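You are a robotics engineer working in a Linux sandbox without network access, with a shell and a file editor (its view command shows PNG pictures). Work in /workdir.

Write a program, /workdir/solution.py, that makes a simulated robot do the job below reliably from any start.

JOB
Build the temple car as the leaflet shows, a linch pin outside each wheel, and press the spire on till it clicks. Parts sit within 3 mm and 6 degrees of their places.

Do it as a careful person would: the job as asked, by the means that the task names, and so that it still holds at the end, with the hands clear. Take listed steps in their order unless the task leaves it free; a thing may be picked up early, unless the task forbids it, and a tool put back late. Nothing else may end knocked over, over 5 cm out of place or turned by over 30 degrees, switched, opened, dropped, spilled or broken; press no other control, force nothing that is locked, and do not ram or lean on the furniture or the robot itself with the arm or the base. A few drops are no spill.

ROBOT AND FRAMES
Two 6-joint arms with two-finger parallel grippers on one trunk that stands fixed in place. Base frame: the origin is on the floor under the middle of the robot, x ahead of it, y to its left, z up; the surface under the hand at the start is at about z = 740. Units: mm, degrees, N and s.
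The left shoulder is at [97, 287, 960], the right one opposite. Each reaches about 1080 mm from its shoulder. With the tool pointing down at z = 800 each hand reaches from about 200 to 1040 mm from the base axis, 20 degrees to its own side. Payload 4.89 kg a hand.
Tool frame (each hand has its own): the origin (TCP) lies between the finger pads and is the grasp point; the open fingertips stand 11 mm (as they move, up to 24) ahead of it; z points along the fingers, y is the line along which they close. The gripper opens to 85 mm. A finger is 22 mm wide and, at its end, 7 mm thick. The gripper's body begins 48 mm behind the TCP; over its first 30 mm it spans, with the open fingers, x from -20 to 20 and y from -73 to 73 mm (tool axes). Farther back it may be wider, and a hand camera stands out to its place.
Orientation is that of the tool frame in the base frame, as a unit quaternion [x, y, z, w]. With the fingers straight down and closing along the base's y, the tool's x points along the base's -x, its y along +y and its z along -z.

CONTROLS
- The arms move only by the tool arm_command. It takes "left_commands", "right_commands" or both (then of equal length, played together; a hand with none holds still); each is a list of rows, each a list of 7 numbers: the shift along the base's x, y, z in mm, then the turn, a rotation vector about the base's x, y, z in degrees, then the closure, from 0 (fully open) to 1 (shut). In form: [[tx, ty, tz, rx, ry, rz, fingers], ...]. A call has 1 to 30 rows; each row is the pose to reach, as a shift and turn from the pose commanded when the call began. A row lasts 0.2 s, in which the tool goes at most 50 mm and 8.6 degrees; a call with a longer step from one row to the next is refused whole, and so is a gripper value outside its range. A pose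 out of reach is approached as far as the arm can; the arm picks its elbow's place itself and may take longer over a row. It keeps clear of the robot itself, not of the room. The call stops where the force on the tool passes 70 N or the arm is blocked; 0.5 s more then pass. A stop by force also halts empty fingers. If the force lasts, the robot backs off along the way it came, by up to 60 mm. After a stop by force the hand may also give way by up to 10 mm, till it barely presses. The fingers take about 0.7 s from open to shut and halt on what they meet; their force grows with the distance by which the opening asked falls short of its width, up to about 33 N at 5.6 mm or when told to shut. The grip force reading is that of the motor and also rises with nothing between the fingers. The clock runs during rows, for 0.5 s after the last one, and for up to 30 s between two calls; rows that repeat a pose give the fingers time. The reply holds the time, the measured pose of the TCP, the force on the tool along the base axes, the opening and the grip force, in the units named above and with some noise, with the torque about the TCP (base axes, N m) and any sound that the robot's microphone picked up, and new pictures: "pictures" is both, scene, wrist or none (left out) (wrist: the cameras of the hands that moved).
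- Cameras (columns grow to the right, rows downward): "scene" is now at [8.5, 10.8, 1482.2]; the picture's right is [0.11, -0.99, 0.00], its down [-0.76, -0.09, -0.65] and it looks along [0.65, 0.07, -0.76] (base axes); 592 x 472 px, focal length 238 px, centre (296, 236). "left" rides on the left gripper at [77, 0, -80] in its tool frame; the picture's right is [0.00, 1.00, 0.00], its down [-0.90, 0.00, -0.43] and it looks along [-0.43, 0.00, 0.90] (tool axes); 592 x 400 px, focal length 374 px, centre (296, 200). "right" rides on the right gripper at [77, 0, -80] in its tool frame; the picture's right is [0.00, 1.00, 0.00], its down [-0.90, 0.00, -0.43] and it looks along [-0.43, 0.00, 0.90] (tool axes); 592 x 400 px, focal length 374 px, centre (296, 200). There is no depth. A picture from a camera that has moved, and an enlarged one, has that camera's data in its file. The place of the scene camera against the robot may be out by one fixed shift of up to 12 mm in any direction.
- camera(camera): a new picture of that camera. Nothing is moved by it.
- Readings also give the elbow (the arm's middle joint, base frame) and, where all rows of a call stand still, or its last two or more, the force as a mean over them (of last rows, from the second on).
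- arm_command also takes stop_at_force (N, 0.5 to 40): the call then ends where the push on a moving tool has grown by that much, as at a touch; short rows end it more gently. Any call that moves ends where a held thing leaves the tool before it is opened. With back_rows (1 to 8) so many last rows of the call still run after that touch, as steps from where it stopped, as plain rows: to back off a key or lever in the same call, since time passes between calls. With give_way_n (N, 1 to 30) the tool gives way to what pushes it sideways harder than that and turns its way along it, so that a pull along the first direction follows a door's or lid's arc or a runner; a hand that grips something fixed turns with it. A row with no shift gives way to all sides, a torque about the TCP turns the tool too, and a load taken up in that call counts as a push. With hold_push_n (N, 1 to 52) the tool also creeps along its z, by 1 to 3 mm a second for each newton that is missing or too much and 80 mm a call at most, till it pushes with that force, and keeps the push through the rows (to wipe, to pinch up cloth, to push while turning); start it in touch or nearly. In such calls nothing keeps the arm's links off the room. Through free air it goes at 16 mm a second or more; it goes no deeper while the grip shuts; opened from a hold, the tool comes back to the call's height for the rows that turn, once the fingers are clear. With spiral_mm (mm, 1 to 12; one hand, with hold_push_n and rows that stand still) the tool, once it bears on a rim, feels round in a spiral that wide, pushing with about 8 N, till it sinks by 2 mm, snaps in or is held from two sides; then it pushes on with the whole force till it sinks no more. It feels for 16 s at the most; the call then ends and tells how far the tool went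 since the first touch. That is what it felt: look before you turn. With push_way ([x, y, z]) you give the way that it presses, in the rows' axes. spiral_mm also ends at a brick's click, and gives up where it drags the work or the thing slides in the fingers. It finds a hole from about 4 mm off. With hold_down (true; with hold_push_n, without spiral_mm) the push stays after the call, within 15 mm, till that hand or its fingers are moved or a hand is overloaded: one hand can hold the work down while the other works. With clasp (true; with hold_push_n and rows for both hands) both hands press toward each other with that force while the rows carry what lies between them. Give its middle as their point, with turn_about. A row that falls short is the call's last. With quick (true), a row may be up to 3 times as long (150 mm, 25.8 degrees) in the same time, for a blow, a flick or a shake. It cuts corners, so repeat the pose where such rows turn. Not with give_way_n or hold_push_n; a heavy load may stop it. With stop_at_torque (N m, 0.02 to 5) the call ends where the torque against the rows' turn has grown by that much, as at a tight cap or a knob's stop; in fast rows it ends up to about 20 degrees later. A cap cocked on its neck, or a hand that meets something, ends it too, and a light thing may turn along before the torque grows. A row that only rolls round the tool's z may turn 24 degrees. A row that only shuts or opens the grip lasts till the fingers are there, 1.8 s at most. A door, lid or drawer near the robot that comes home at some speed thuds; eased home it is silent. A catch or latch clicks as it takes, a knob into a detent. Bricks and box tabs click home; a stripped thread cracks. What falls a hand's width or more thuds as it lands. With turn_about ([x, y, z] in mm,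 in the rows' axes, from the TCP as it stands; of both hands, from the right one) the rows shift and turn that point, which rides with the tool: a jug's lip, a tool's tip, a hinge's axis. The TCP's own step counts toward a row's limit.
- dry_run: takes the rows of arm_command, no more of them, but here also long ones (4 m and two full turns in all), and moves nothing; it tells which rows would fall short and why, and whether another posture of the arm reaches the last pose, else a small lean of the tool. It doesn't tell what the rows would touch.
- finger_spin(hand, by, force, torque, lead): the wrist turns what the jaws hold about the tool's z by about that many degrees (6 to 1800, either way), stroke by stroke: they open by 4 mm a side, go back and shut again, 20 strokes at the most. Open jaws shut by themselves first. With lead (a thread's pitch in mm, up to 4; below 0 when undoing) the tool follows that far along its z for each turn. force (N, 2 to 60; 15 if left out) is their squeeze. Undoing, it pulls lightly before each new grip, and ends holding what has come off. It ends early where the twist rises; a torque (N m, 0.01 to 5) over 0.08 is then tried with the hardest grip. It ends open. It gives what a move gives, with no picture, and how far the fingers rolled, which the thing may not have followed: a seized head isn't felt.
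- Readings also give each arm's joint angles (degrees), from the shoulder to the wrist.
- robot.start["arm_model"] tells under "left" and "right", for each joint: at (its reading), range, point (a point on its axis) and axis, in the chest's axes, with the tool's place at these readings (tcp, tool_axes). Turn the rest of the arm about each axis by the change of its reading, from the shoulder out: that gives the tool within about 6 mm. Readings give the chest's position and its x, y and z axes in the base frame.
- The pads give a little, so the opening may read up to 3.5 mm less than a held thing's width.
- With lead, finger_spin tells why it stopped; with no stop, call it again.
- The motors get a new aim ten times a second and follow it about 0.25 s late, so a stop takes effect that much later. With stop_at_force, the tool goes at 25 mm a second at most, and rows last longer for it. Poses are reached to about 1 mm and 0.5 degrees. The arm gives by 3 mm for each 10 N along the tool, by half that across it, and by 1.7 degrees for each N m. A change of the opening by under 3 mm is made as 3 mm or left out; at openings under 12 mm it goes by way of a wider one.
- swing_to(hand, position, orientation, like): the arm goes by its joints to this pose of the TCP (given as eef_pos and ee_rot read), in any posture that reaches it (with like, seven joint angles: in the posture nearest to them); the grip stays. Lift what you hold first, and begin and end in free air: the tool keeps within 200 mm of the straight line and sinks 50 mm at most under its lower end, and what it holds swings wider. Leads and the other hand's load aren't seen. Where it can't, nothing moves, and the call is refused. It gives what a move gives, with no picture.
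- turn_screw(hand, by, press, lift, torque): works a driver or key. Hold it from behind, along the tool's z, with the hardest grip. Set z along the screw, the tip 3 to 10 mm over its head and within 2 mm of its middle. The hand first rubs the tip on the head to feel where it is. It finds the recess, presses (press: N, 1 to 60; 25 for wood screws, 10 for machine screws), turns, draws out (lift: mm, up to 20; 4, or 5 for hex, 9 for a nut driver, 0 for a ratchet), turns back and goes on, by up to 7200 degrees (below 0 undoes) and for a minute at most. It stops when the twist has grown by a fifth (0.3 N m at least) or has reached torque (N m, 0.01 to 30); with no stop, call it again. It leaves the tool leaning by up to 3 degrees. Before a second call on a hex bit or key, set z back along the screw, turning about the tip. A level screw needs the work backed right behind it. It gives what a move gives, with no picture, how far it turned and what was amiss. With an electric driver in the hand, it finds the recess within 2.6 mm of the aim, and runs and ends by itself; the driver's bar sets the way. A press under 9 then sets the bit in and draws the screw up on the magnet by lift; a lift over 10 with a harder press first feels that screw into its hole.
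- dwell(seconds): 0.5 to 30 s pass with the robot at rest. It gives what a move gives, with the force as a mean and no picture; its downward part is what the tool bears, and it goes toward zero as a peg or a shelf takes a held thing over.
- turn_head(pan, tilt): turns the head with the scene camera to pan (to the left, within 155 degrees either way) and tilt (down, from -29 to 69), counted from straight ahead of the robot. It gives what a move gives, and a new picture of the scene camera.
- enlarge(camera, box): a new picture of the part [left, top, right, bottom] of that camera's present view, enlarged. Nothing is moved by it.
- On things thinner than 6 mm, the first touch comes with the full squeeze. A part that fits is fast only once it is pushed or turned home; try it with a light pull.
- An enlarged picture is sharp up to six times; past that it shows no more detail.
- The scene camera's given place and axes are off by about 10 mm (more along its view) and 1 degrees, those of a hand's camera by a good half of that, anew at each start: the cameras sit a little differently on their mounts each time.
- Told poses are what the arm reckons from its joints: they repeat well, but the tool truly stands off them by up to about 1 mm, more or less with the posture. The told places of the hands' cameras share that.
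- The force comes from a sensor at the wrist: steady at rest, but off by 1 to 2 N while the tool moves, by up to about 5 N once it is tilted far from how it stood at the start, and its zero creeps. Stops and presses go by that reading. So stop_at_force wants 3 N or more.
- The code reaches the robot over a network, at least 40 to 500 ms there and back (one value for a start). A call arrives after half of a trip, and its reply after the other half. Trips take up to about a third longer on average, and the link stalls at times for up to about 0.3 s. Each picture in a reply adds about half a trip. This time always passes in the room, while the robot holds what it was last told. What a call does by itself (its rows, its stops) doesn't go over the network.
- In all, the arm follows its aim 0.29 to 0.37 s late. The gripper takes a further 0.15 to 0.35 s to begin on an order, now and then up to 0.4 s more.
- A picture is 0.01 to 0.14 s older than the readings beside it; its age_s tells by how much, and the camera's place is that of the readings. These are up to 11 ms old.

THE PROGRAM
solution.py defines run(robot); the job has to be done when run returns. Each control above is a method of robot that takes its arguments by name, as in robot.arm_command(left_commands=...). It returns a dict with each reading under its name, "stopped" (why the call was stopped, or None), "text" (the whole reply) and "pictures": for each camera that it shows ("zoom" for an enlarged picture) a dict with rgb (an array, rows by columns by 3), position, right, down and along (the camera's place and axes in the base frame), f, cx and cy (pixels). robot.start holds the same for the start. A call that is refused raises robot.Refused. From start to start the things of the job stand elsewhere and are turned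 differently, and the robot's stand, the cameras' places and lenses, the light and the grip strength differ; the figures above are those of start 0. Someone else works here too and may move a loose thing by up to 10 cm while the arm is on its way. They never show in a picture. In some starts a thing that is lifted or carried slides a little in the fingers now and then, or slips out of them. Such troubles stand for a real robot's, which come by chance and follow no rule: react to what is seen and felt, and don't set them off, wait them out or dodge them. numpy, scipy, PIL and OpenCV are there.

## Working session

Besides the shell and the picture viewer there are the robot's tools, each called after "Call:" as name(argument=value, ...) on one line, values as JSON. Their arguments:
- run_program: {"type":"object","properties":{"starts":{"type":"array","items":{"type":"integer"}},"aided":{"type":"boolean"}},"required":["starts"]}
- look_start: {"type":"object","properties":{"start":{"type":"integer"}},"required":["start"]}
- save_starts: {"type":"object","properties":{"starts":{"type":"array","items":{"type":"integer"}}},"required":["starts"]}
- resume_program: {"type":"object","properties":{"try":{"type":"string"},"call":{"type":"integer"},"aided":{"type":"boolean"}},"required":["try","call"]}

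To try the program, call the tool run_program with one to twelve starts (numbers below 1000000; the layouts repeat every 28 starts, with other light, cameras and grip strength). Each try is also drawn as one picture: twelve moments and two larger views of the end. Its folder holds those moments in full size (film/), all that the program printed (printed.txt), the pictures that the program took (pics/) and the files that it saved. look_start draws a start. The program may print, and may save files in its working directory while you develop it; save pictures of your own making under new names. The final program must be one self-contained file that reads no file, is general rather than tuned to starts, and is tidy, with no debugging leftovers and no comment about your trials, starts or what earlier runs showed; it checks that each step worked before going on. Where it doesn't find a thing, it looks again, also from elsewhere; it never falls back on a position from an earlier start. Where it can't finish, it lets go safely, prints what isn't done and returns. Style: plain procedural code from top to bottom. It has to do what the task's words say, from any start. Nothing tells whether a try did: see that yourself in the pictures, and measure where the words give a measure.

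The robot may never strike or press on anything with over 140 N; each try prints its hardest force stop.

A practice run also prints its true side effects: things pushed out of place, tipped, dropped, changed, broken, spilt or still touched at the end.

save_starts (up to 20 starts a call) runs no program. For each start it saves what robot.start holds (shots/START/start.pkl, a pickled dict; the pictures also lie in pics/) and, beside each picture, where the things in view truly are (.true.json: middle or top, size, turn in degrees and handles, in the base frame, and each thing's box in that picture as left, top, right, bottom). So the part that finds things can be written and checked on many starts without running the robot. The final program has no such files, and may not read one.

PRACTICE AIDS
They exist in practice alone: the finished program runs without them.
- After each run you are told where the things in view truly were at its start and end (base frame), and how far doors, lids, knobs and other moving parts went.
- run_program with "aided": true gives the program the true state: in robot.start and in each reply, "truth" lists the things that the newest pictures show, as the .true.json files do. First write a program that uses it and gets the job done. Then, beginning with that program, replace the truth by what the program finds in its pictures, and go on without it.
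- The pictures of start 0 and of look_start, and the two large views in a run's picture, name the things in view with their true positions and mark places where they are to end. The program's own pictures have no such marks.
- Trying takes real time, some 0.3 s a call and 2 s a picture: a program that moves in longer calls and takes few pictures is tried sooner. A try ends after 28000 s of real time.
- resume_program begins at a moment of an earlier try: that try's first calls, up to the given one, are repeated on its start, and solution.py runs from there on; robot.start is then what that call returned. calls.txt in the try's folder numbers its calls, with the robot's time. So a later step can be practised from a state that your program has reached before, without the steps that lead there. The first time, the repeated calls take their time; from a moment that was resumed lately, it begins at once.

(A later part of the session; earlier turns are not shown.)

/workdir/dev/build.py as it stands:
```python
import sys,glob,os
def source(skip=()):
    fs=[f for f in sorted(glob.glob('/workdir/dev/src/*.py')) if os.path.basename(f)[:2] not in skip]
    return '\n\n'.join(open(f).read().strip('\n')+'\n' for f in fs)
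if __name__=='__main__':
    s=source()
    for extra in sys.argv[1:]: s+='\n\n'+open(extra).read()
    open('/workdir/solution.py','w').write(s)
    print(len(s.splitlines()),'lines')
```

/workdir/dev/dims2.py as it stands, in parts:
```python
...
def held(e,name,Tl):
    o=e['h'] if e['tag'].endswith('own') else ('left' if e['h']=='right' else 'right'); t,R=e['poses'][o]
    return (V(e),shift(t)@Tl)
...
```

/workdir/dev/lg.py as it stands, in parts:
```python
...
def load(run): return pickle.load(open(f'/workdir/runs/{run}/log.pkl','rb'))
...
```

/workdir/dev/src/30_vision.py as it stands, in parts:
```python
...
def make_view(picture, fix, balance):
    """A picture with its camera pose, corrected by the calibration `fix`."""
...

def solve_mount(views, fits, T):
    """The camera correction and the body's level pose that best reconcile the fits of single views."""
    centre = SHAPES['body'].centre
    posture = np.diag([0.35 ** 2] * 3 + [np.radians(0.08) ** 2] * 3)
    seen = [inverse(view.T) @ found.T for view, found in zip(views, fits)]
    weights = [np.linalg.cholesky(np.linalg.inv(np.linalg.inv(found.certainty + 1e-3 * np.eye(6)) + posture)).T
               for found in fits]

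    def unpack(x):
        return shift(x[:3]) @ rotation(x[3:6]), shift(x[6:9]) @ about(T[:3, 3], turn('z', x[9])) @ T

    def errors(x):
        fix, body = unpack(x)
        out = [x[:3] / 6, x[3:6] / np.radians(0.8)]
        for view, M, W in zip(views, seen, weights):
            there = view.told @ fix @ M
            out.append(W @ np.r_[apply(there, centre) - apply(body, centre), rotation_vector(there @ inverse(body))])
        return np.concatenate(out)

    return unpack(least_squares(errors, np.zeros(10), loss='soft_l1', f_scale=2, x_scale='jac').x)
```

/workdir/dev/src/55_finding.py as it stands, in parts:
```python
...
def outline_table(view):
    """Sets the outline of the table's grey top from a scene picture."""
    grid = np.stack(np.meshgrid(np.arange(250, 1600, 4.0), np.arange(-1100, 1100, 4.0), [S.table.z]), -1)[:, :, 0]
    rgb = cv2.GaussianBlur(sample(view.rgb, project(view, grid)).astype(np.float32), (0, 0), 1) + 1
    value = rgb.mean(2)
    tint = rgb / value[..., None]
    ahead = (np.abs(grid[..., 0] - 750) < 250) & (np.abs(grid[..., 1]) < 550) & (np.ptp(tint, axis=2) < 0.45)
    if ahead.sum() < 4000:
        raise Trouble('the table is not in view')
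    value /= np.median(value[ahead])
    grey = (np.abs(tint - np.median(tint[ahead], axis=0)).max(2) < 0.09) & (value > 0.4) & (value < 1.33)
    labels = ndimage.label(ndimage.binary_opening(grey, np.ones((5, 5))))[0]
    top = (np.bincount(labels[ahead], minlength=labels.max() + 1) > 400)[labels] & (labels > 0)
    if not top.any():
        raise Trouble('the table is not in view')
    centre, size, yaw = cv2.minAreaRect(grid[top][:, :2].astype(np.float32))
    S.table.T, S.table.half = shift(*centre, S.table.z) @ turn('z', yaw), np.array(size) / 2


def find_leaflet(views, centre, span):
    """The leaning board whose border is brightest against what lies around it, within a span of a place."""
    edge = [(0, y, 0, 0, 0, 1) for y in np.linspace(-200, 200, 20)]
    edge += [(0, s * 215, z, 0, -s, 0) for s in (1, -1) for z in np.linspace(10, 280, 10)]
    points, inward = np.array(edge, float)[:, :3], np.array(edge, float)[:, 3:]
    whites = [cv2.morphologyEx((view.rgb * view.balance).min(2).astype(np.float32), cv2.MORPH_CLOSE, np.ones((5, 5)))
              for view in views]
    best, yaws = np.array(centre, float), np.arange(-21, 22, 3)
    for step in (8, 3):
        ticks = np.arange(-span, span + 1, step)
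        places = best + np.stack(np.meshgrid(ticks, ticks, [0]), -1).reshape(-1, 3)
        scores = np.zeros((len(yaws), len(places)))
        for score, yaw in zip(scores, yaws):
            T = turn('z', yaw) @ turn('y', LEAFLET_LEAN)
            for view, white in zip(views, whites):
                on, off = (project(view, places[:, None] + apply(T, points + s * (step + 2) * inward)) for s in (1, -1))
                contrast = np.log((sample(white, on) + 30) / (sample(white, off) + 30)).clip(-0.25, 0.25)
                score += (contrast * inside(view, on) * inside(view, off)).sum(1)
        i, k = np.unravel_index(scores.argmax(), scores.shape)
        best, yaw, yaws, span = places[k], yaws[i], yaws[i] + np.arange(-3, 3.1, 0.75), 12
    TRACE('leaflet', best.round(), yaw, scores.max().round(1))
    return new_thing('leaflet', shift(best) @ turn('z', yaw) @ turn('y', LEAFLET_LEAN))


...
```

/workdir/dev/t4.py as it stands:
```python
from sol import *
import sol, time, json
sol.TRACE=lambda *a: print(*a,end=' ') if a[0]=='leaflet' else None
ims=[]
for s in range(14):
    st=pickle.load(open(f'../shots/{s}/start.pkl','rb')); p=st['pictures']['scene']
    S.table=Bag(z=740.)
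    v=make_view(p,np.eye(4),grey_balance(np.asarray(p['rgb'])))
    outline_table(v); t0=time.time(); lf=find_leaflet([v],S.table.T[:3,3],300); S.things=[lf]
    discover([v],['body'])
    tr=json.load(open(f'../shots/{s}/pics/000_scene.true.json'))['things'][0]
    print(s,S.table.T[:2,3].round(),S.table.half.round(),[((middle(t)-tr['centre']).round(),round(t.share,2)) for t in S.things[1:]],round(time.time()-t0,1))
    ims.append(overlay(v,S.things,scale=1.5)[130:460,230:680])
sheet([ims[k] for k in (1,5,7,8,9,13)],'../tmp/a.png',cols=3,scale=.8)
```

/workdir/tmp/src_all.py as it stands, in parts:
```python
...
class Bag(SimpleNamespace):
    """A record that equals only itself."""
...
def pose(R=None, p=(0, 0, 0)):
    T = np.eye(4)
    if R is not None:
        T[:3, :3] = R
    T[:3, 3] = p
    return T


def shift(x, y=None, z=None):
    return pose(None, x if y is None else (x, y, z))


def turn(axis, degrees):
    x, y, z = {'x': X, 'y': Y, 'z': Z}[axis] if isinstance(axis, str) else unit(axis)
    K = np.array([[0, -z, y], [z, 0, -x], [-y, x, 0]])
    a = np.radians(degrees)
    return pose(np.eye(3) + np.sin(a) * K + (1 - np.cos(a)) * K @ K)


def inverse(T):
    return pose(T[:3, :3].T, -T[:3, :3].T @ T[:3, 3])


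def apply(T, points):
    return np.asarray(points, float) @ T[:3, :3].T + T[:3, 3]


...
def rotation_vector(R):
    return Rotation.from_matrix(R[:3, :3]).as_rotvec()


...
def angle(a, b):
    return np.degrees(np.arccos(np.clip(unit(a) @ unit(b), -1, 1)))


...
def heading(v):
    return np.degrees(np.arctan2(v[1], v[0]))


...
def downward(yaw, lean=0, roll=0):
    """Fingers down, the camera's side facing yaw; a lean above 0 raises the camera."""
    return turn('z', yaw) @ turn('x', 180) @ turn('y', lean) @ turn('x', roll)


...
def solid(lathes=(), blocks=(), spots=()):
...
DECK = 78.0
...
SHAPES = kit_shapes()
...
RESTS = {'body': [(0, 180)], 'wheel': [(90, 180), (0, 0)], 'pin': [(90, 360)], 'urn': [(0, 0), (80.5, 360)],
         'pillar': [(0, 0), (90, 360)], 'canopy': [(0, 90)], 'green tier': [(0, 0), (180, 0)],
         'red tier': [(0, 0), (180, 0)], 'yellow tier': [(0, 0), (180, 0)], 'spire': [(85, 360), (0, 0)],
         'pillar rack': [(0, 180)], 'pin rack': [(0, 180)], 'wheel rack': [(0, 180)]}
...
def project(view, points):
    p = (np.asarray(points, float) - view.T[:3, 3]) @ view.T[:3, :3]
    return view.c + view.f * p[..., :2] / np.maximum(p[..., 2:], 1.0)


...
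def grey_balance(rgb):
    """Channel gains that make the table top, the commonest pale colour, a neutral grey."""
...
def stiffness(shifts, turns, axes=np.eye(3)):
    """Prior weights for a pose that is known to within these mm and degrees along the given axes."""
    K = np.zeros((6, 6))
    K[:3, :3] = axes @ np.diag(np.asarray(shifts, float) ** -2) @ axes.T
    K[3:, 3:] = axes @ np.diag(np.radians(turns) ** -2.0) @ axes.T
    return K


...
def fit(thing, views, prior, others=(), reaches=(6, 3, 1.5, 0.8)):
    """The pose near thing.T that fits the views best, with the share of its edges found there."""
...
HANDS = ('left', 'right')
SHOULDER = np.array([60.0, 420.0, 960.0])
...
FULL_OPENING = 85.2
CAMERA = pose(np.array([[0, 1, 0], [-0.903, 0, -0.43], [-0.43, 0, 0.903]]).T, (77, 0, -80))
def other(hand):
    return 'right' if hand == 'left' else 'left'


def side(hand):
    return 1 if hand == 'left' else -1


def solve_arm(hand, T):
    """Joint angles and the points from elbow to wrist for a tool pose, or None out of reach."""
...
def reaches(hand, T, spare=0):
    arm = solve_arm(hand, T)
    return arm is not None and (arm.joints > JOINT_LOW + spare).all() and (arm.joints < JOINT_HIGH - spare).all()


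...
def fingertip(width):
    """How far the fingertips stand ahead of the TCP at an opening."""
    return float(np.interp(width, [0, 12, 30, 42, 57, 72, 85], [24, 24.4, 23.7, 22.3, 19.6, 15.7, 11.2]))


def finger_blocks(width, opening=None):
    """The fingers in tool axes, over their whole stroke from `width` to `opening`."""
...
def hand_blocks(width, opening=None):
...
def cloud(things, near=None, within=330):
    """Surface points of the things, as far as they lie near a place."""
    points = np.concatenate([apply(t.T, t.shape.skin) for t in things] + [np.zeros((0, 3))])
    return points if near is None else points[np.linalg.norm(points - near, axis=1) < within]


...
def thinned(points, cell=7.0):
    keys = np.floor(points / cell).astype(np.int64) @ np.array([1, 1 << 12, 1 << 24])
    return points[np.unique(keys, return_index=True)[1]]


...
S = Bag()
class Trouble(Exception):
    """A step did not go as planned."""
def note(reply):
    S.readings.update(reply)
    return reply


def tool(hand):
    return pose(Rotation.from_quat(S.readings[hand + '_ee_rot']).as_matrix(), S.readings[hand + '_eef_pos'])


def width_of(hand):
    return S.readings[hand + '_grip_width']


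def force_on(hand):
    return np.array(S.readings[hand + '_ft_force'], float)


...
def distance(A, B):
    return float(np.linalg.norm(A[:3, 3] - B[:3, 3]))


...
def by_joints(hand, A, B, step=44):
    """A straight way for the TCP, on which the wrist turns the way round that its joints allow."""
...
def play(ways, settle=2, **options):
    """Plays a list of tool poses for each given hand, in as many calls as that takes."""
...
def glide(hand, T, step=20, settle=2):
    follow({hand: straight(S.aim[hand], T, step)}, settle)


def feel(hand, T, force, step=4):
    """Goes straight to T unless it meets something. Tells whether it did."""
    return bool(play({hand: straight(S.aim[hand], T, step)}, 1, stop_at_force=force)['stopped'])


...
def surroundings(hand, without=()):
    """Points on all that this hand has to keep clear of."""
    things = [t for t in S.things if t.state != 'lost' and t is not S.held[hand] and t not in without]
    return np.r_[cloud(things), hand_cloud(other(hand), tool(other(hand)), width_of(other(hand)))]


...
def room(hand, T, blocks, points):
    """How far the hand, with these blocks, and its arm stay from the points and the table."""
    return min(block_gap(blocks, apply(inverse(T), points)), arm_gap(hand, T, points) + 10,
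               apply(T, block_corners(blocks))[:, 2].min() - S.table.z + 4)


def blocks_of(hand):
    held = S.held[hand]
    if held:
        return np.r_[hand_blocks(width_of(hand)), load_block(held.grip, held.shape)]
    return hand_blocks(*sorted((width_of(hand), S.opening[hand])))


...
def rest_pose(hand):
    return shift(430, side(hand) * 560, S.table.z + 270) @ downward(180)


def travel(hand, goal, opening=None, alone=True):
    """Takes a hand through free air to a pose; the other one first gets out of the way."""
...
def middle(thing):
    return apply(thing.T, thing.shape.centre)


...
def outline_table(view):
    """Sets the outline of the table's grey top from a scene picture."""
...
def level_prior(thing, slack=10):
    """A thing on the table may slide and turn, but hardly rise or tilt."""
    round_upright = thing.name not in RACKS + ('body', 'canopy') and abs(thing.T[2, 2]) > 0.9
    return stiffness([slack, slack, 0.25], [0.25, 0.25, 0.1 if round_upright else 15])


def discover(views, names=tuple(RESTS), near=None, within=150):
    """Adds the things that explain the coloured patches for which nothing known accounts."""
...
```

View /workdir/tmp/a.png

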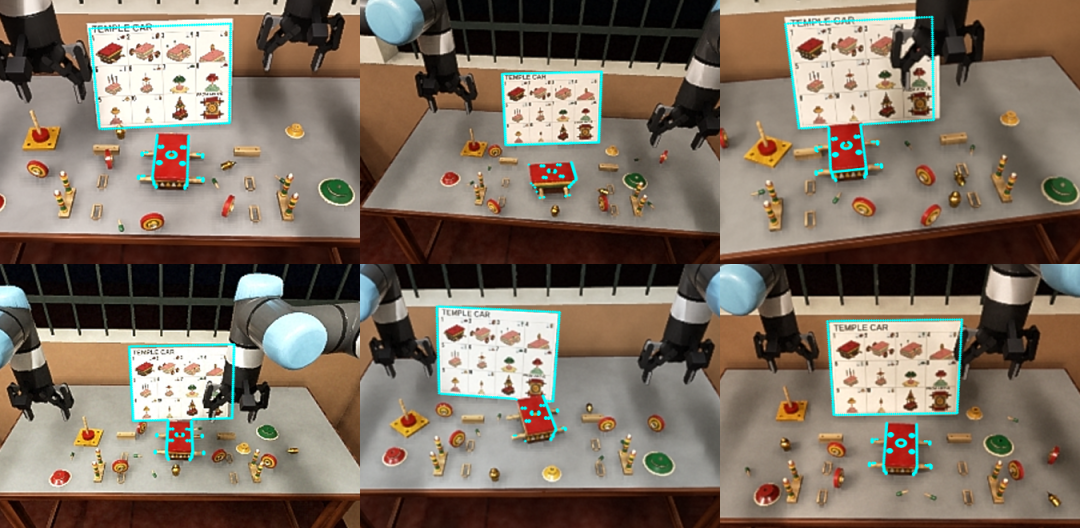

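```bash
cd /workdir/dev; python3 - <<'EOF'
p='src/55_finding.py'; s=open(p).read()
a=s.index("    labels = ndimage.label(ndimage.binary_opening(grey"); b=s.index("def find_leaflet(")
s=s[:a]+'''    labels = ndimage.label(ndimage.binary_opening(grey, np.ones((5, 5))))[0]
    top = grid[(np.bincount(labels[ahead], minlength=labels.max() + 1) > 400)[labels] & (labels > 0)]
    if not len(top):
        raise Trouble('the table is not in view')
    ticks = np.arange(-1500, 1800, 8.0)

    def profiles(yaw):
        return [ndimage.gaussian_filter1d(np.histogram(along, ticks)[0] * 1.0, 1)
                for along in apply(turn('z', -yaw), top).T[:2]]

    yaw = max(np.arange(-20.25, 21, 0.5), key=lambda a: sum((np.diff(p) ** 2).sum() for p in profiles(a)))
    ends = np.array([ticks[np.flatnonzero(p > 0.45 * np.percentile(p[p > 1], 75))[[0, -1]] + (0, 1)]
                     for p in profiles(yaw)])
    S.table.T, S.table.half = turn('z', yaw) @ shift(*ends.mean(1), S.table.z), np.ptp(ends, axis=1) / 2


'''+s[b:]
open(p,'w').write(s)
p='src/30_vision.py'; s=open(p).read()
s=s.replace('''def solve_mount(views, fits, T):
    """The camera correction and the body's level pose that best reconcile the fits of single views."""''','''def solve_mount(views, fits, T, doubt):
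    """The camera correction and the body's level pose, its height within `doubt`, that reconcile single views."""''')
s=s.replace("out = [x[:3] / 6, x[3:6] / np.radians(0.8)]","out = [x[:3] / 6, x[3:6] / np.radians(0.8), x[8:9] / doubt]")
open(p,'w').write(s)
EOF
sed -i 's/S.table.half.round(),/S.table.half.round(),round(heading(S.table.T[:3,0]),1),/; s/^sol.TRACE.*//' t4.py; python3 t4.py | cut -c1-45
python3 - <<'EOF'
import sys; sys.path.insert(0,'/workdir/dev')
from sol import *
for s in range(0,14,2):
    st=pickle.load(open(f'/workdir/shots/{s}/start.pkl','rb')); S.readings=st
    for h in HANDS:
        v=make_view(st['pictures'][h],np.eye(4),1); M=inverse(tool(h))@v.told
        print(s,h[0],M[:3,3].round(1),M[:3,2].round(2),round(v.f),v.c,v.rgb.shape[:2],tool(h)[:3,3].round(),end=' | ')
    print()
EOF
```

```text
0 [828. -24.] [344. 696.] 0.2 [(array([15., -
1 [840.  -4.] [356. 716.] 0.2 [(array([23.,  
2 [908. -12.] [336. 692.] 0.2 [(array([ 7., -
3 [740.  47.] [288. 688.] 0.2 [(array([-24., 
4 [781. -46.] [328. 684.] 0.8 [(array([-19., 
5 [891. -39.] [336. 696.] -1.2 [(array([-10.,
6 [983. -94.] [352. 696.] 1.8 [(array([21.,  
7 [836. -88.] [360. 728.] 0.2 [(array([20., 1
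8 [876. -27.] [320. 668.] -1.2 [(array([-18.,
9 [856. -24.] [324. 688.] -0.2 [(array([  8.,
10 [807. -67.] [340. 692.] -0.8 [(array([  1.
11 [851. -67.] [336. 692.] -0.8 [(array([ -7.
12 [814. -62.] [328. 684.] 1.2 [(array([11., 
13 [744. -17.] [332. 680.] 0.2 [(array([ -7.,
0 l [ 77.6   0.1 -79.4] [-0.43 -0.    0.9 ] 374 [296. 200.] (400, 592) [ 625.  440. 1014.] | 0 r [ 76.8   0.5 -80.8] [-0.43 -0.    0.9 ] 374 [296. 200.] (400, 592) [ 546. -127. 1099.] | 
2 l [ 76.4  -0.7 -79.6] [-0.43 -0.    0.9 ] 374 [296. 200.] (400, 592) [ 615.  245. 1093.] | 2 r [ 77.   -0.2 -80.7] [-0.43  0.    0.9 ] 374 [296. 200.] (400, 592) [ 550. -251. 1032.] | 
4 l [ 76.7   0.5 -79.5] [-0.43 -0.    0.9 ] 374 [296. 200.] (400, 592) [ 522.  203. 1052.] | 4 r [ 76.6  -0.3 -80.9] [-0.43 -0.    0.9 ] 374 [296. 200.] (400, 592) [ 617. -340. 1057.] | 
6 l [ 75.8   0.1 -79.3] [-0.43  0.    0.9 ] 374 [296. 200.] (400, 592) [ 581.  244. 1044.] | 6 r [ 77.1  -0.6 -81. ] [-0.43  0.    0.9 ] 374 [296. 200.] (400, 592) [ 512. -318. 1086.] | 
8 l [ 76.2  -0.6 -79.5] [-0.43 -0.    0.9 ] 374 [296. 200.] (400, 592) [ 583.  301. 1058.] | 8 r [ 77.2  -0.6 -81. ] [-0.43 -0.    0.9 ] 374 [296. 200.] (400, 592) [ 535. -166. 1095.] | 
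10 l [ 76.9  -1.1 -79.2] [-0.43  0.    0.9 ] 374 [296. 200.] (400, 592) [ 538.  155. 1122.] | 10 r [ 77.4   0.1 -81.3] [-0.43 -0.    0.9 ] 374 [296. 200.] (400, 592) [ 686. -282. 1042.] | 
12 l [ 77.9   0.  -79.2] [-0.43  0.    0.9 ] 374 [296. 200.] (400, 592) [ 612.  179. 1052.] | 12 r [ 76.8   1.  -80.9] [-0.43  0.    0.9 ] 374 [296. 200.] (400, 592) [ 651. -429. 1108.] | 
```

```bash
cd /workdir/dev; python3 - <<'EOF'
from sol import *
np.set_printoptions(precision=2,suppress=True,linewidth=160)
for e in load('007_start6'):
    if e['h']=='left':
        v=make_view(e['pic'],np.eye(4),1); M=inverse(e['tool'])@v.told; print(M[:3,3],np.degrees(rotation_vector(inverse(CAMERA)@M)),(v.told[:3,3]-apply(e['tool'],CAMERA[:3,3])),e['pic'].get('age_s'))
for e in load('005_start1')[:14]:
    if e['h']=='right':
        Tt=pose(e['poses']['right'][1],e['poses']['right'][0]); v=make_view(e['pic'],np.eye(4),1); M=inverse(Tt)@v.told; print(e['tag'],M[:3,3],(v.told[:3,3]-apply(Tt,CAMERA[:3,3])),Tt[:3,3],round(heading(Tt[:3,0])))
EOF
```

```text
[ 76.09   0.24 -79.57] [-0.09  0.03 -0.02] [ 0.81  0.24 -0.61] 0.036
[ 75.69  -0.06 -79.54] [-0.    0.03 -0.02] [ 1.19 -0.06 -0.72] 0.032
[ 75.95   0.48 -79.4 ] [-0.03  0.08 -0.  ] [ 0.99  0.47 -0.7 ] 0.034
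[ 75.98   0.12 -79.43] [-0.01 -0.02 -0.05] [ 0.97  0.13 -0.66] 0.036
cal [ 77.4  -0.1 -81.1] [-0.4 -0.1  1.1] [647.1  11.2 927.2] 180
cal [ 77.44  -0.31 -80.78] [-0.22 -0.31  0.87] [ 662.6   10.9 1026.6] 180
cal [ 76.72  -0.09 -81.2 ] [-0.15 -0.08  1.22] [604.5  11.5 912.4] -180
cal [ 77.54   0.38 -81.07] [-0.48 -0.2   1.15] [668.8  11.7 929. ] -110
cal [ 76.99   0.4  -81.  ] [-0.4  -0.19  0.98] [668.3  11.4 929. ] -40
cal [ 77.56  -0.1  -81.34] [-0.45 -0.18  1.37] [615.8  20.2 948.5] -110
cal [ 77.73   0.55 -80.99] [-0.52  0.17  1.23] [660.1 -41.7 948.9] 180
cal [ 77.05  -0.51 -81.59] [-0.4  -0.39  1.58] [668.7  10.4 928.9] 110
cal [ 76.54   0.02 -81.44] [-0.53 -0.48  1.34] [667.9  10.9 929.1] 40
cal [ 76.39  -0.61 -80.99] [-0.46 -0.52  1.12] [643.4  80.6 939.9] 110
```

```bash
cd /workdir/dev; cat > src/60_looking.py <<'EOF'
# ---------------------------------------------------------------- looking with the hands' cameras

def hand_view(hand, picture):
    """A hand camera's picture, placed where the arm's readings put the camera."""
    view = make_view(picture, np.eye(4), S.balance[hand])
    view.tool = pose(view.told[:3, :3] @ CAMERA[:3, :3].T, tool(hand)[:3, 3])
    view.told = view.tool @ CAMERA
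    view.T = view.told @ S.fix[hand]
    view.fingers = [Bag(shape=finger_shape(round(width_of(hand), 1)), T=view.tool)]
    KEEP(hand, view)
    return view


def finger_shape(width, made={}):
    if width not in made:
        made[width] = solid([], finger_blocks(width))
    return made[width]


def look(hand, points=None):
    """A new picture; with points, an enlarged one of the part that holds them."""
    if points is None:
        return hand_view(hand, note(S.robot.camera(camera=hand))['pictures'][hand])
    lens = S.lens[hand]
    lens.T = tool(hand) @ CAMERA @ S.fix[hand]
    pixels, size = project(lens, points), np.array(lens.rgb.shape[1::-1])
    half = size * np.clip(((np.ptp(pixels, axis=0) + 24) / size).max(), 1 / 5.8, 1) / 2
    centre = np.clip((pixels.min(0) + pixels.max(0)) / 2, half, size - half)
    box = [int(round(x)) for x in (*(centre - half), *(centre + half))]
    return hand_view(hand, note(S.robot.enlarge(camera=hand, box=box))['pictures']['zoom'])


def sighting(target, R, far):
    """The tool pose with these axes whose camera has the target in mid-picture, so far away."""
    return shift(target - apply(R @ CAMERA, (0, -0.06 * far, far))) @ R


def outward(hand, place, degrees):
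    """The turn that makes downward fingers point away from the shoulder, for more reach."""
    return turn(np.cross(place - SHOULDER * (1, side(hand), 1), Z), degrees)


def vantage(hand, target, yaw, far, lean=10):
    """A clear pose in reach from which the camera, on the side of `yaw`, sees the target; or None."""
    blocks, points = blocks_of(hand), thinned(cloud([t for t in S.things if t is not S.held[hand]], target, 600))
    for slant in (0, 15, 30):
        T = sighting(target, outward(hand, target, slant) @ downward(yaw, lean), far)
        if reaches(hand, T, 3) and room(hand, T, blocks, points) > 30:
            return T
    return None


def view_of(hand, target, far=260):
    """Takes the camera to where it sees a place, by the shortest turn of the wrist."""
    now = heading(S.aim[hand][:3, 0])
    for extra in (0, 80, 160):
        for yaw in now + np.array([0, 45, -45, 90, -90, 135, -135, 180]):
            T = vantage(hand, target, yaw, far + extra)
            if T is not None:
                travel(hand, T, None if S.held[hand] else FULL_OPENING)
                return look(hand)
    raise Trouble('the %s hand cannot get a view' % hand)


def nearer_hand(place):
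    return 'left' if place[1] > 0 else 'right'


def named(name, state='loose'):
    return [t for t in S.things if t.name == name and t.state == state]


def rest_both():
    for hand in sorted(HANDS, key=lambda h: -S.aim[h][2, 3]):
        if distance(S.aim[hand], rest_pose(hand)) > 10:
            travel(hand, rest_pose(hand), alone=False)


def find_body():
    """Finds table, leaflet and car body in the scene camera's picture, turning the head if need be."""
    for head in (None, (0, 48), (15, 42), (-15, 42)):
        reply = S.robot.camera(camera='scene') if head is None else S.robot.turn_head(pan=head[0], tilt=head[1])
        picture = note(reply)['pictures']['scene']
        view = make_view(picture, np.eye(4), grey_balance(np.asarray(picture['rgb'])))
        KEEP('scene', view)
        try:
            outline_table(view)
        except Trouble:
            continue
        S.things = [find_leaflet([view], S.table.T[:3, 3], 300)]
        discover([view], ['body'])
        del S.things[2:]
        if named('body'):
            return
    survey(1)
    if not named('body'):
        raise Trouble('the car body is not found')


def sight_body(hand):
    """Looks at the body from above, wherever it now stands nearby, and takes its pose from that picture."""
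    body = S.body
    for far in (300, 420):
        view = view_of(hand, middle(body), far)
        if not S.calibrated[hand]:
            view.balance = S.balance[hand] = grey_balance(view.rgb)
        known = S.things
        S.things = [t for t in known if t.name == 'leaflet']
        discover([view], ['body'], middle(body), 220)
        found, S.things = named('body'), known
        if found:
            half_turn = turn('z', 180 * (found[0].T[:3, 0] @ body.T[:3, 0] < 0))
            return place_body(found[0].T @ half_turn)
    raise Trouble('the car body is not where it was seen')


def place_body(T):
    """Records the body's pose, and with it that of every part on it."""
    S.body.T = T
    for thing in S.things:
        if thing.state == 'mounted':
            thing.T = T @ thing.seat


def touch_deck(hand):
    """The body's pose with the height at which the shut fingers feel its deck; None if they cannot."""
    for y, yaw in [(y, heading(S.aim[hand][:3, 0]) + a) for a in (0, 90, -90, 180) for y in (58, -58)]:
        T = shift(apply(S.body.T, (0, y, DECK + fingertip(0)))) @ downward(yaw)
        if reaches(hand, shift(0, 0, 45) @ T) and room(hand, T, hand_blocks(0), surroundings(hand, [S.body])) > 15:
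            travel(hand, shift(0, 0, 45) @ T, 0)
            touched = feel(hand, shift(0, 0, 6) @ T, 4) or feel(hand, shift(0, 0, -8) @ T, 3, 1.5)
            rise = tool(hand)[2, 3] - T[2, 3]
            TRACE('deck', hand, touched, rise, force_on(hand))
            glide(hand, shift(0, 0, 45) @ T, 30, 0)
            return shift(0, 0, rise) @ S.body.T if touched and abs(rise) < 8 else None
    return None


def calibrate(hand):
    """Works out how the camera sits on the hand, from views all round the body and a touch on its deck."""
    for _ in range(3):
        sight_body(hand)
        first = heading(S.aim[hand][:3, 0])
        poses = [vantage(hand, middle(S.body), first + 72 * k, 250, (10, -5, 20, 0, 15)[k]) for k in range(5)]
        poses = sorted((T for T in poses if T is not None), key=lambda T: solve_arm(hand, T).joints[5])
        views, fits = [], []
        for T in poses[::1 if solve_arm(hand, S.aim[hand]).joints[5] < 0 else -1]:
            travel(hand, T)
            view = look(hand)
            found = fit(S.body, [view], level_prior(S.body, 20), reaches=(14, 7))
            found = fit(found, [view], stiffness([10, 10, 10], [2, 2, 5]), reaches=(5, 2.5, 1.2, 0.8))
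            TRACE('cal', hand, (found.T[:3, 3] - S.body.T[:3, 3]).round(1), round(found.share, 2))
            if found.share > 0.5:
                views.append(view)
                fits.append(found)
        if len(views) < 3:
            continue
        S.fix[hand], T = solve_mount(views, fits, S.body.T, 3)
        place_body(T)
        touched = touch_deck(hand)
        if touched is not None:
            S.fix[hand], T = solve_mount(views, fits, touched, 0.1)
            place_body(T)
            S.heights.append(T[2, 3])
            S.table.z = float(np.mean(S.heights))
        misses = [np.linalg.norm(apply(v.told @ S.fix[hand] @ inverse(v.T) @ f.T, f.shape.centre) - middle(S.body))
                  for v, f in zip(views, fits)]
        TRACE('fix', hand, S.fix[hand][:3, 3].round(2), np.degrees(rotation_vector(S.fix[hand])).round(2), T[:3, 3].round(2), np.round(misses, 2))
        if max(misses) < 2.5:
            S.calibrated[hand] = True
            return
    raise Trouble('the %s camera could not be calibrated' % hand)


def survey(variant=0):
    """Looks over the whole table with both hands, and lists afresh what lies on it."""
    rest_both()
    near = apply(S.table.T, (-S.table.half[0], 0, 0))
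    yaw, lean, ahead, aside = ((180, 12, 40, 0), (180, -5, -60, 70), (150, 20, 130, -70))[variant % 3]
    height = max(390, max(apply(t.T, t.shape.skin)[:, 2].max() for t in S.things) - S.table.z + 140)
    views = []
    for row, column in ((0, 1), (0, -1), (1, -1), (1, 1)):
        goals = {}
        for hand in HANDS:
            eye = np.array([near[0] + ahead + 190 * row, near[1] + aside + side(hand) * 310 + column * 155, S.table.z + height])
            for back in range(0, 400, 20):
                R = downward(180 + side(hand) * (180 - yaw), lean - 6 * row - back / 8)
                goals[hand] = shift(eye - (back, 0, 0) - apply(R, CAMERA[:3, 3])) @ R
                if reaches(hand, goals[hand], 3):
                    break
            S.opening[hand] = S.opening[hand] if S.held[hand] else FULL_OPENING
        reply = play({hand: by_joints(hand, S.aim[hand], goals[hand]) for hand in HANDS}, pictures='wrist')
        if reply['stopped']:
            raise Trouble(reply['stopped'])
        views += [hand_view(hand, reply['pictures'][hand]) for hand in HANDS]
    leaflet = find_leaflet(views, named('leaflet', 'fixed')[0].T[:3, 3] * (1, 1, 0) + S.table.z * Z, 40)
    S.things = [leaflet] + [t for t in S.things if t.state not in ('loose', 'fixed')]
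    discover(views, [name for name in RESTS if name != 'body' or not S.body])
    TRACE('survey', *['\n  %s %s tilt %.0f %.2f' % (t.name, middle(t).round(), angle(t.T[:3, 2], Z), t.share) for t in S.things])


def begin(robot):
    S.robot, S.readings = robot, dict(robot.start)
    S.table, S.things, S.body, S.heights = Bag(z=740.0), [], None, []
    S.aim = {hand: tool(hand) for hand in HANDS}
    S.opening = {hand: width_of(hand) for hand in HANDS}
    S.held = {hand: None for hand in HANDS}
    S.fix = {hand: np.eye(4) for hand in HANDS}
    S.calibrated = {hand: False for hand in HANDS}
    S.balance = {hand: np.ones(3, np.float32) for hand in HANDS}
    S.lens = {hand: make_view(robot.start['pictures'][hand], np.eye(4), None) for hand in HANDS}
EOF
cat > x_trace.py <<'EOF'
import pickle, time, traceback, sys
np.set_printoptions(precision=2, suppress=True, linewidth=200)
_LOG = open('log.txt', 'w'); _VIEWS = open('views.pkl', 'wb'); _N = [0, 0]; _T0 = time.time()
def TRACE(*a):
    print('%6.1f c%d v%d' % (S.readings.get('clock', 0), _N[1], _N[0] - 1), *[round(x, 2) if isinstance(x, float) else x for x in a], file=_LOG, flush=True)
def KEEP(hand, view):
    d = {k: v for k, v in vars(view).items() if k in ('told', 'T', 'f', 'c', 'balance', 'tool')}
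    d.update(hand=hand, png=cv2.imencode('.webp', np.ascontiguousarray(view.rgb), [cv2.IMWRITE_WEBP_QUALITY, 101])[1], truth=S.readings.get('truth'), clock=S.readings['clock'], width=width_of(hand) if hand in HANDS else None,
             table=vars(S.table).copy(), caller=[f.name for f in traceback.extract_stack()[-6:-1]],
             things=[{k: v for k, v in vars(t).items() if k in ('name', 'T', 'state', 'grip', 'seat')} for t in S.things])
    pickle.dump(d, _VIEWS); _VIEWS.flush(); _N[0] += 1
class _Counted:
    def __init__(self, robot): self.robot = robot; self.start = robot.start; self.Refused = robot.Refused
    def __getattr__(self, name):
        def call(**k):
            _N[1] += 1
            r = getattr(self.robot, name)(**k)
            if r.get('stopped'): TRACE('   stop:', r['stopped'][:90], {h: r[h + '_ft_force'] for h in HANDS if h + '_commands' in k})
            for line in r.get('text', '').splitlines():
                if line.startswith('sound'): TRACE('   ', line)
            return r
        return call
EOF
cat > x_survey.py <<'EOF'
def run(robot):
    begin(_Counted(robot))
    try:
        rest_both(); find_body()
        S.body = named('body')[0]; S.body.state = 'base'
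        first = nearer_hand(middle(S.body))
        calibrate(first); calibrate(other(first))
        survey()
    except Exception:
        TRACE(traceback.format_exc()); print('EXC')
    TRACE('end', time.time() - _T0)
EOF
cat >> sol.py <<'EOF'
def views_of(run, only=None):
    out=[]; f=open(f'/workdir/runs/{run}/views.pkl','rb')
    while True:
        try: d=pickle.load(f)
        except Exception: break
        if only is not None and len(out) not in only: out.append(None); continue
        v=Bag(**d); v.rgb=cv2.imdecode(v.png,1); v.colours=None
        v.fingers=[Bag(shape=finger_shape(round(v.width,1)),T=v.tool)] if v.width is not None else []
        v.things=[Bag(shape=SHAPES[t['name']],share=0,**t) for t in v.things]
        out.append(v)
    return out
def restore(v): S.table=Bag(**v.table); S.things=list(v.things)
EOF
python3 build.py x_trace.py x_survey.py
```

```text
1307 lines
```

Call:
run_program(starts=[1,2,6,8,10,12], aided=true)

```text
start 1: the program ran to its end; ended at 93 s after 39 calls; force stops 0; side effects: none; picture: runs/008_start1/film.png
truly, at the start (base frame, mm): car body middle [669.0, 11.0, 779.0], turned -92.0 degrees; car wheel middle [656.0, 377.0, 768.0], turned -11.0 degrees; linch pin middle [631.0, -108.0, 746.0], turned 111.0 degrees; car pillar middle [530.0, 280.0, 787.0], turned -90.0 degrees; car wheel middle [696.0, 188.0, 768.0], turned -80.0 degrees; linch pin middle [493.0, 135.0, 746.0], turned -72.0 degrees; car pillar middle [590.0, 280.0, 787.0], turned -90.0 degrees; car wheel middle [539.0, -131.0, 768.0], turned -118.0 degrees; linch pin middle [650.0, -284.0, 746.0], turned -43.0 degrees; car pillar middle [530.0, -280.0, 787.0], turned -90.0 degrees; car wheel middle [489.0, 55.0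, 768.0], turned 13.0 degrees; linch pin middle [824.0, 4.0, 746.0], turned -28.0 degrees; car pillar middle [590.0, -280.0, 787.0], turned -90.0 degrees; little brass urn middle [818.0, 171.0, 765.0], turned -13.0 degrees; car canopy middle [802.0, 410.0, 795.0], turned -88.0 degrees; green roof tier middle [611.0, -427.0, 752.0], turned -105.0 degrees
truly, at the end (base frame, mm): car body middle [669.0, 11.0, 779.0], turned -92.0 degrees; car wheel middle [656.0, 377.0, 768.0], turned -11.0 degrees; car pillar middle [530.0, 280.0, 787.0], turned -90.0 degrees; car wheel middle [696.0, 188.0, 768.0], turned -80.0 degrees; linch pin middle [493.0, 135.0, 746.0], turned -72.0 degrees; car pillar middle [590.0, 280.0, 787.0], turned -90.0 degrees; car wheel middle [539.0, -131.0, 768.0], turned -118.0 degrees; car pillar middle [530.0, -280.0, 787.0], turned -90.0 degrees; car wheel middle [489.0, 55.0, 768.0], turned 13.0 degrees; linch pin middle [824.0, 4.0, 746.0], turned -28.0 degrees; car pillar middle [590.0, -280.0, 787.0], turned -90.0 degrees; little brass urn middle [818.0, 171.0, 765.0], turned -13.0 degrees; car canopy middle [802.0, 410.0, 795.0], turned -88.0 degrees; green roof tier middle [611.0, -427.0, 752.0], turned -105.0 degrees; red roof tier middle [554.0, 479.0, 752.0], turned -18.0 degrees; yellow roof tier middle [847.0, -366.0, 752.0], turned -49.0 degrees

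start 2: the program ran to its end; ended at 0 s after 1 calls; force stops 0; side effects: none; picture: runs/008_start2/film.png
truly, at the start (base frame, mm): car body middle [735.0, 12.0, 779.0], turned -19.0 degrees; car wheel middle [750.0, 167.0, 769.0], turned 11.0 degrees; linch pin middle [567.0, 42.0, 746.0], turned 58.0 degrees; car pillar middle [630.0, 280.0, 787.0], turned -90.0 degrees; car wheel middle [903.0, 153.0, 768.0], turned 142.0 degrees; linch pin middle [779.0, 433.0, 746.0], turned -47.0 degrees; car pillar middle [690.0, 280.0, 787.0], turned -90.0 degrees; car wheel middle [810.0, -182.0, 768.0], turned -91.0 degrees; linch pin middle [911.0, -69.0, 746.0], turned -20.0 degrees; car pillar middle [630.0, -280.0, 787.0], turned -90.0 degrees; car wheel middle [636.0, -233.0, 768.0], turned 103.0 degrees; linch pin middle [758.0, -284.0, 746.0], turned -67.0 degrees; car pillar middle [690.0, -280.0, 787.0], turned -90.0 degrees; little brass urn middle [808.0, 171.0, 765.0], turned 95.0 degrees; car canopy middle [812.0, 305.0, 795.0], turned 127.0 degrees; green roof tier middle [878.0, -301.0, 752.0], turned 174.0 degrees
truly, at the end (base frame, mm): car body middle [735.0, 12.0, 779.0], turned -19.0 degrees; car wheel middle [750.0, 167.0, 769.0], turned 11.0 degrees; linch pin middle [567.0, 42.0, 746.0], turned 58.0 degrees; car pillar middle [630.0, 280.0, 787.0], turned -90.0 degrees; car wheel middle [903.0, 153.0, 768.0], turned 142.0 degrees; linch pin middle [779.0, 433.0, 746.0], turned -47.0 degrees; car pillar middle [690.0, 280.0, 787.0], turned -90.0 degrees; car wheel middle [810.0, -182.0, 768.0], turned -91.0 degrees; linch pin middle [911.0, -69.0, 746.0], turned -20.0 degrees; car pillar middle [630.0, -280.0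, 787.0], turned -90.0 degrees; car wheel middle [636.0, -233.0, 768.0], turned 103.0 degrees; linch pin middle [758.0, -284.0, 746.0], turned -67.0 degrees; car pillar middle [690.0, -280.0, 787.0], turned -90.0 degrees; little brass urn middle [808.0, 171.0, 765.0], turned 95.0 degrees; car canopy middle [812.0, 305.0, 795.0], turned 127.0 degrees; green roof tier middle [878.0, -301.0, 752.0], turned 174.0 degrees
EXC

start 6: the program ran to its end; ended at 93 s after 39 calls; force stops 0; side effects: none; picture: runs/008_start6/film.png
truly, at the start (base frame, mm): car body middle [841.0, -94.0, 779.0], turned 13.0 degrees; car wheel middle [691.0, -140.0, 768.0], turned -127.0 degrees; linch pin middle [836.0, 47.0, 746.0], turned -152.0 degrees; car pillar middle [680.0, 180.0, 787.0], turned -90.0 degrees; car wheel middle [726.0, 96.0, 769.0], turned -58.0 degrees; car pillar middle [740.0, 180.0, 787.0], turned -90.0 degrees; car wheel middle [696.0, -606.0, 768.0], turned 122.0 degrees; linch pin middle [827.0, -334.0, 746.0], turned 117.0 degrees; car pillar middle [680.0, -380.0, 787.0], turned -90.0 degrees; car wheel middle [1007.0, -79.0, 768.0], turned -3.0 degrees; linch pin middle [809.0, -487.0, 746.0], turned -103.0 degrees; car pillar middle [740.0, -380.0, 787.0], turned -90.0 degrees; little brass urn middle [652.0, -42.0, 765.0], turned 113.0 degrees; car canopy middle [932.0, 225.0, 795.0], turned -95.0 degrees; green roof tier middle [960.0, -436.0, 752.0], turned -115.0 degrees; red roof tier middle [799.0, 321.0, 752.0], turned 90.0 degrees
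truly, at the end (base frame, mm): car body middle [841.0, -94.0, 779.0], turned 13.0 degrees; car wheel middle [691.0, -140.0, 768.0], turned -127.0 degrees; car pillar middle [680.0, 180.0, 787.0], turned -90.0 degrees; car wheel middle [726.0, 96.0, 769.0], turned -58.0 degrees; linch pin middle [987.0, -7.0, 746.0], turned -47.0 degrees; car pillar middle [740.0, 180.0, 787.0], turned -90.0 degrees; linch pin middle [827.0, -334.0, 746.0], turned 117.0 degrees; car pillar middle [680.0, -380.0, 787.0], turned -90.0 degrees; car wheel middle [1007.0, -79.0, 768.0], turned -3.0 degrees; linch pin middle [809.0, -487.0, 746.0], turned -103.0 degrees; car pillar middle [740.0, -380.0, 787.0], turned -90.0 degrees; little brass urn middle [652.0, -42.0, 765.0], turned 113.0 degrees; car canopy middle [932.0, 225.0, 795.0], turned -95.0 degrees; green roof tier middle [960.0, -436.0, 752.0], turned -115.0 degrees; red roof tier middle [799.0, 321.0, 752.0], turned 90.0 degrees; yellow roof tier middle [688.0, -468.0, 752.0], turned -175.0 degrees

start 8: the program ran to its end; ended at 88 s after 39 calls; force stops 0; side effects: none; picture: runs/008_start8/film.png
truly, at the start (base frame, mm): car body middle [780.0, -57.0, 779.0], turned -92.0 degrees; car wheel middle [667.0, 154.0, 768.0], turned -166.0 degrees; linch pin middle [736.0, 348.0, 746.0], turned 94.0 degrees; car pillar middle [630.0, 230.0, 787.0], turned -90.0 degrees; car wheel middle [882.0, 93.0, 768.0], turned -119.0 degrees; linch pin middle [653.0, 36.0, 746.0], turned -67.0 degrees; car pillar middle [690.0, 230.0, 787.0], turned -90.0 degrees; car wheel middle [695.0, -386.0, 768.0], turned 139.0 degrees; linch pin middle [739.0, 98.0, 746.0], turned 173.0 degrees; car pillar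 middle [630.0, -330.0, 787.0], turned -90.0 degrees; car wheel middle [720.0, -205.0, 768.0], turned 25.0 degrees; linch pin middle [902.0, -143.0, 746.0], turned 13.0 degrees; car pillar middle [690.0, -330.0, 787.0], turned -90.0 degrees; little brass urn middle [655.0, -44.0, 765.0], turned 9.0 degrees; car canopy middle [843.0, 306.0, 795.0], turned 175.0 degrees; green roof tier middle [883.0, -437.0, 752.0], turned 87.0 degrees
truly, at the end (base frame, mm): car body middle [780.0, -57.0, 779.0], turned -92.0 degrees; car wheel middle [667.0, 154.0, 768.0], turned -166.0 degrees; linch pin middle [736.0, 348.0, 746.0], turned 94.0 degrees; car pillar middle [630.0, 230.0, 787.0], turned -90.0 degrees; car wheel middle [882.0, 93.0, 768.0], turned -119.0 degrees; car pillar middle [690.0, 230.0, 787.0], turned -90.0 degrees; car wheel middle [695.0, -386.0, 768.0], turned 139.0 degrees; linch pin middle [739.0, 98.0, 746.0], turned 173.0 degrees; car pillar middle [630.0, -330.0, 787.0], turned -90.0 degrees; car wheel middle [720.0, -205.0, 768.0], turned 25.0 degrees; linch pin middle [902.0, -143.0, 746.0], turned 13.0 degrees; car pillar middle [690.0, -330.0, 787.0], turned -90.0 degrees; little brass urn middle [655.0, -44.0, 765.0], turned 9.0 degrees; car canopy middle [843.0, 306.0, 795.0], turned 175.0 degrees; green roof tier middle [883.0, -437.0, 752.0], turned 87.0 degrees; red roof tier middle [632.0, 364.0, 752.0], turned 100.0 degrees

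start 10: the program ran to its end; ended at 93 s after 39 calls; force stops 0; side effects: none; picture: runs/008_start10/film.png
truly, at the start (base frame, mm): car body middle [710.0, -21.0, 779.0], turned 80.0 degrees; car wheel middle [629.0, 345.0, 768.0], turned -27.0 degrees; linch pin middle [722.0, 313.0, 746.0], turned 142.0 degrees; car pillar middle [530.0, 230.0, 787.0], turned -90.0 degrees; car wheel middle [861.0, 212.0, 768.0], turned -130.0 degrees; linch pin middle [786.0, 137.0, 746.0], turned 77.0 degrees; car pillar middle [590.0, 230.0, 787.0], turned -90.0 degrees; car wheel middle [670.0, -172.0, 768.0], turned 14.0 degrees; linch pin middle [921.0, -335.0, 746.0], turned -150.0 degrees; car pillar middle [530.0, -330.0, 787.0], turned -90.0 degrees; car wheel middle [540.0, -29.0, 768.0], turned -91.0 degrees; linch pin middle [529.0, -77.0, 746.0], turned 135.0 degrees; car pillar middle [590.0, -330.0, 787.0], turned -90.0 degrees; little brass urn middle [714.0, 123.0, 765.0], turned -51.0 degrees; car canopy middle [827.0, 344.0, 795.0], turned 37.0 degrees; green roof tier middle [788.0, -448.0, 752.0], turned -3.0 degrees
truly, at the end (base frame, mm): car body middle [710.0, -21.0, 779.0], turned 80.0 degrees; car wheel middle [629.0, 345.0, 768.0], turned -27.0 degrees; linch pin middle [722.0, 313.0, 746.0], turned 142.0 degrees; car pillar middle [530.0, 230.0, 787.0], turned -90.0 degrees; car wheel middle [861.0, 212.0, 768.0], turned -130.0 degrees; linch pin middle [786.0, 137.0, 746.0], turned 77.0 degrees; car pillar middle [590.0, 230.0, 787.0], turned -90.0 degrees; car wheel middle [670.0, -172.0, 768.0], turned 14.0 degrees; linch pin middle [921.0, -335.0, 746.0], turned -150.0 degrees; car pillar middle [530.0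, -330.0, 787.0], turned -90.0 degrees; car wheel middle [540.0, -29.0, 768.0], turned -91.0 degrees; linch pin middle [529.0, -77.0, 746.0], turned 135.0 degrees; car pillar middle [590.0, -330.0, 787.0], turned -90.0 degrees; little brass urn middle [714.0, 123.0, 765.0], turned -51.0 degrees; car canopy middle [827.0, 344.0, 795.0], turned 37.0 degrees; green roof tier middle [788.0, -448.0, 752.0], turned -3.0 degrees

start 12: the program ran to its end; ended at 95 s after 39 calls; force stops 0; side effects: none; picture: runs/008_start12/film.png
truly, at the start (base frame, mm): car body middle [706.0, -109.0, 779.0], turned -85.0 degrees; car wheel middle [603.0, 27.0, 768.0], turned -80.0 degrees; linch pin middle [784.0, 89.0, 746.0], turned 37.0 degrees; car pillar middle [530.0, 180.0, 787.0], turned -90.0 degrees; car wheel middle [737.0, 27.0, 768.0], turned 94.0 degrees; linch pin middle [539.0, 21.0, 746.0], turned 32.0 degrees; car pillar middle [590.0, 180.0, 787.0], turned -90.0 degrees; car wheel middle [644.0, -327.0, 768.0], turned 85.0 degrees; linch pin middle [764.0, -245.0, 746.0], turned -176.0 degrees; car pillar middle [530.0, -380.0, 787.0], turned -90.0 degrees; car wheel middle [533.0, -231.0, 768.0], turned -81.0 degrees; linch pin middle [584.0, -455.0, 746.0], turned 81.0 degrees; car pillar middle [590.0, -380.0, 787.0], turned -90.0 degrees; little brass urn middle [540.0, -171.0, 765.0], turned -6.0 degrees; car canopy middle [705.0, 283.0, 795.0], turned 175.0 degrees; green roof tier middle [779.0, -408.0, 752.0], turned 85.0 degrees
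truly, at the end (base frame, mm): car body middle [706.0, -109.0, 779.0], turned -85.0 degrees; car wheel middle [603.0, 27.0, 768.0], turned -80.0 degrees; linch pin middle [784.0, 89.0, 746.0], turned 37.0 degrees; car pillar middle [530.0, 180.0, 787.0], turned -90.0 degrees; car wheel middle [737.0, 27.0, 768.0], turned 94.0 degrees; car pillar middle [590.0, 180.0, 787.0], turned -90.0 degrees; car wheel middle [644.0, -327.0, 768.0], turned 85.0 degrees; linch pin middle [764.0, -245.0, 746.0], turned -176.0 degrees; car pillar middle [530.0, -380.0, 787.0], turned -90.0 degrees; car wheel middle [533.0, -231.0, 768.0], turned -81.0 degrees; car pillar middle [590.0, -380.0, 787.0], turned -90.0 degrees; little brass urn middle [540.0, -171.0, 765.0], turned -6.0 degrees; car canopy middle [705.0, 283.0, 795.0], turned 175.0 degrees; green roof tier middle [779.0, -408.0, 752.0], turned 85.0 degrees; red roof tier middle [537.0, 250.0, 752.0], turned -9.0 degrees; yellow roof tier middle [659.0, -454.0, 752.0], turned 169.0 degrees
```

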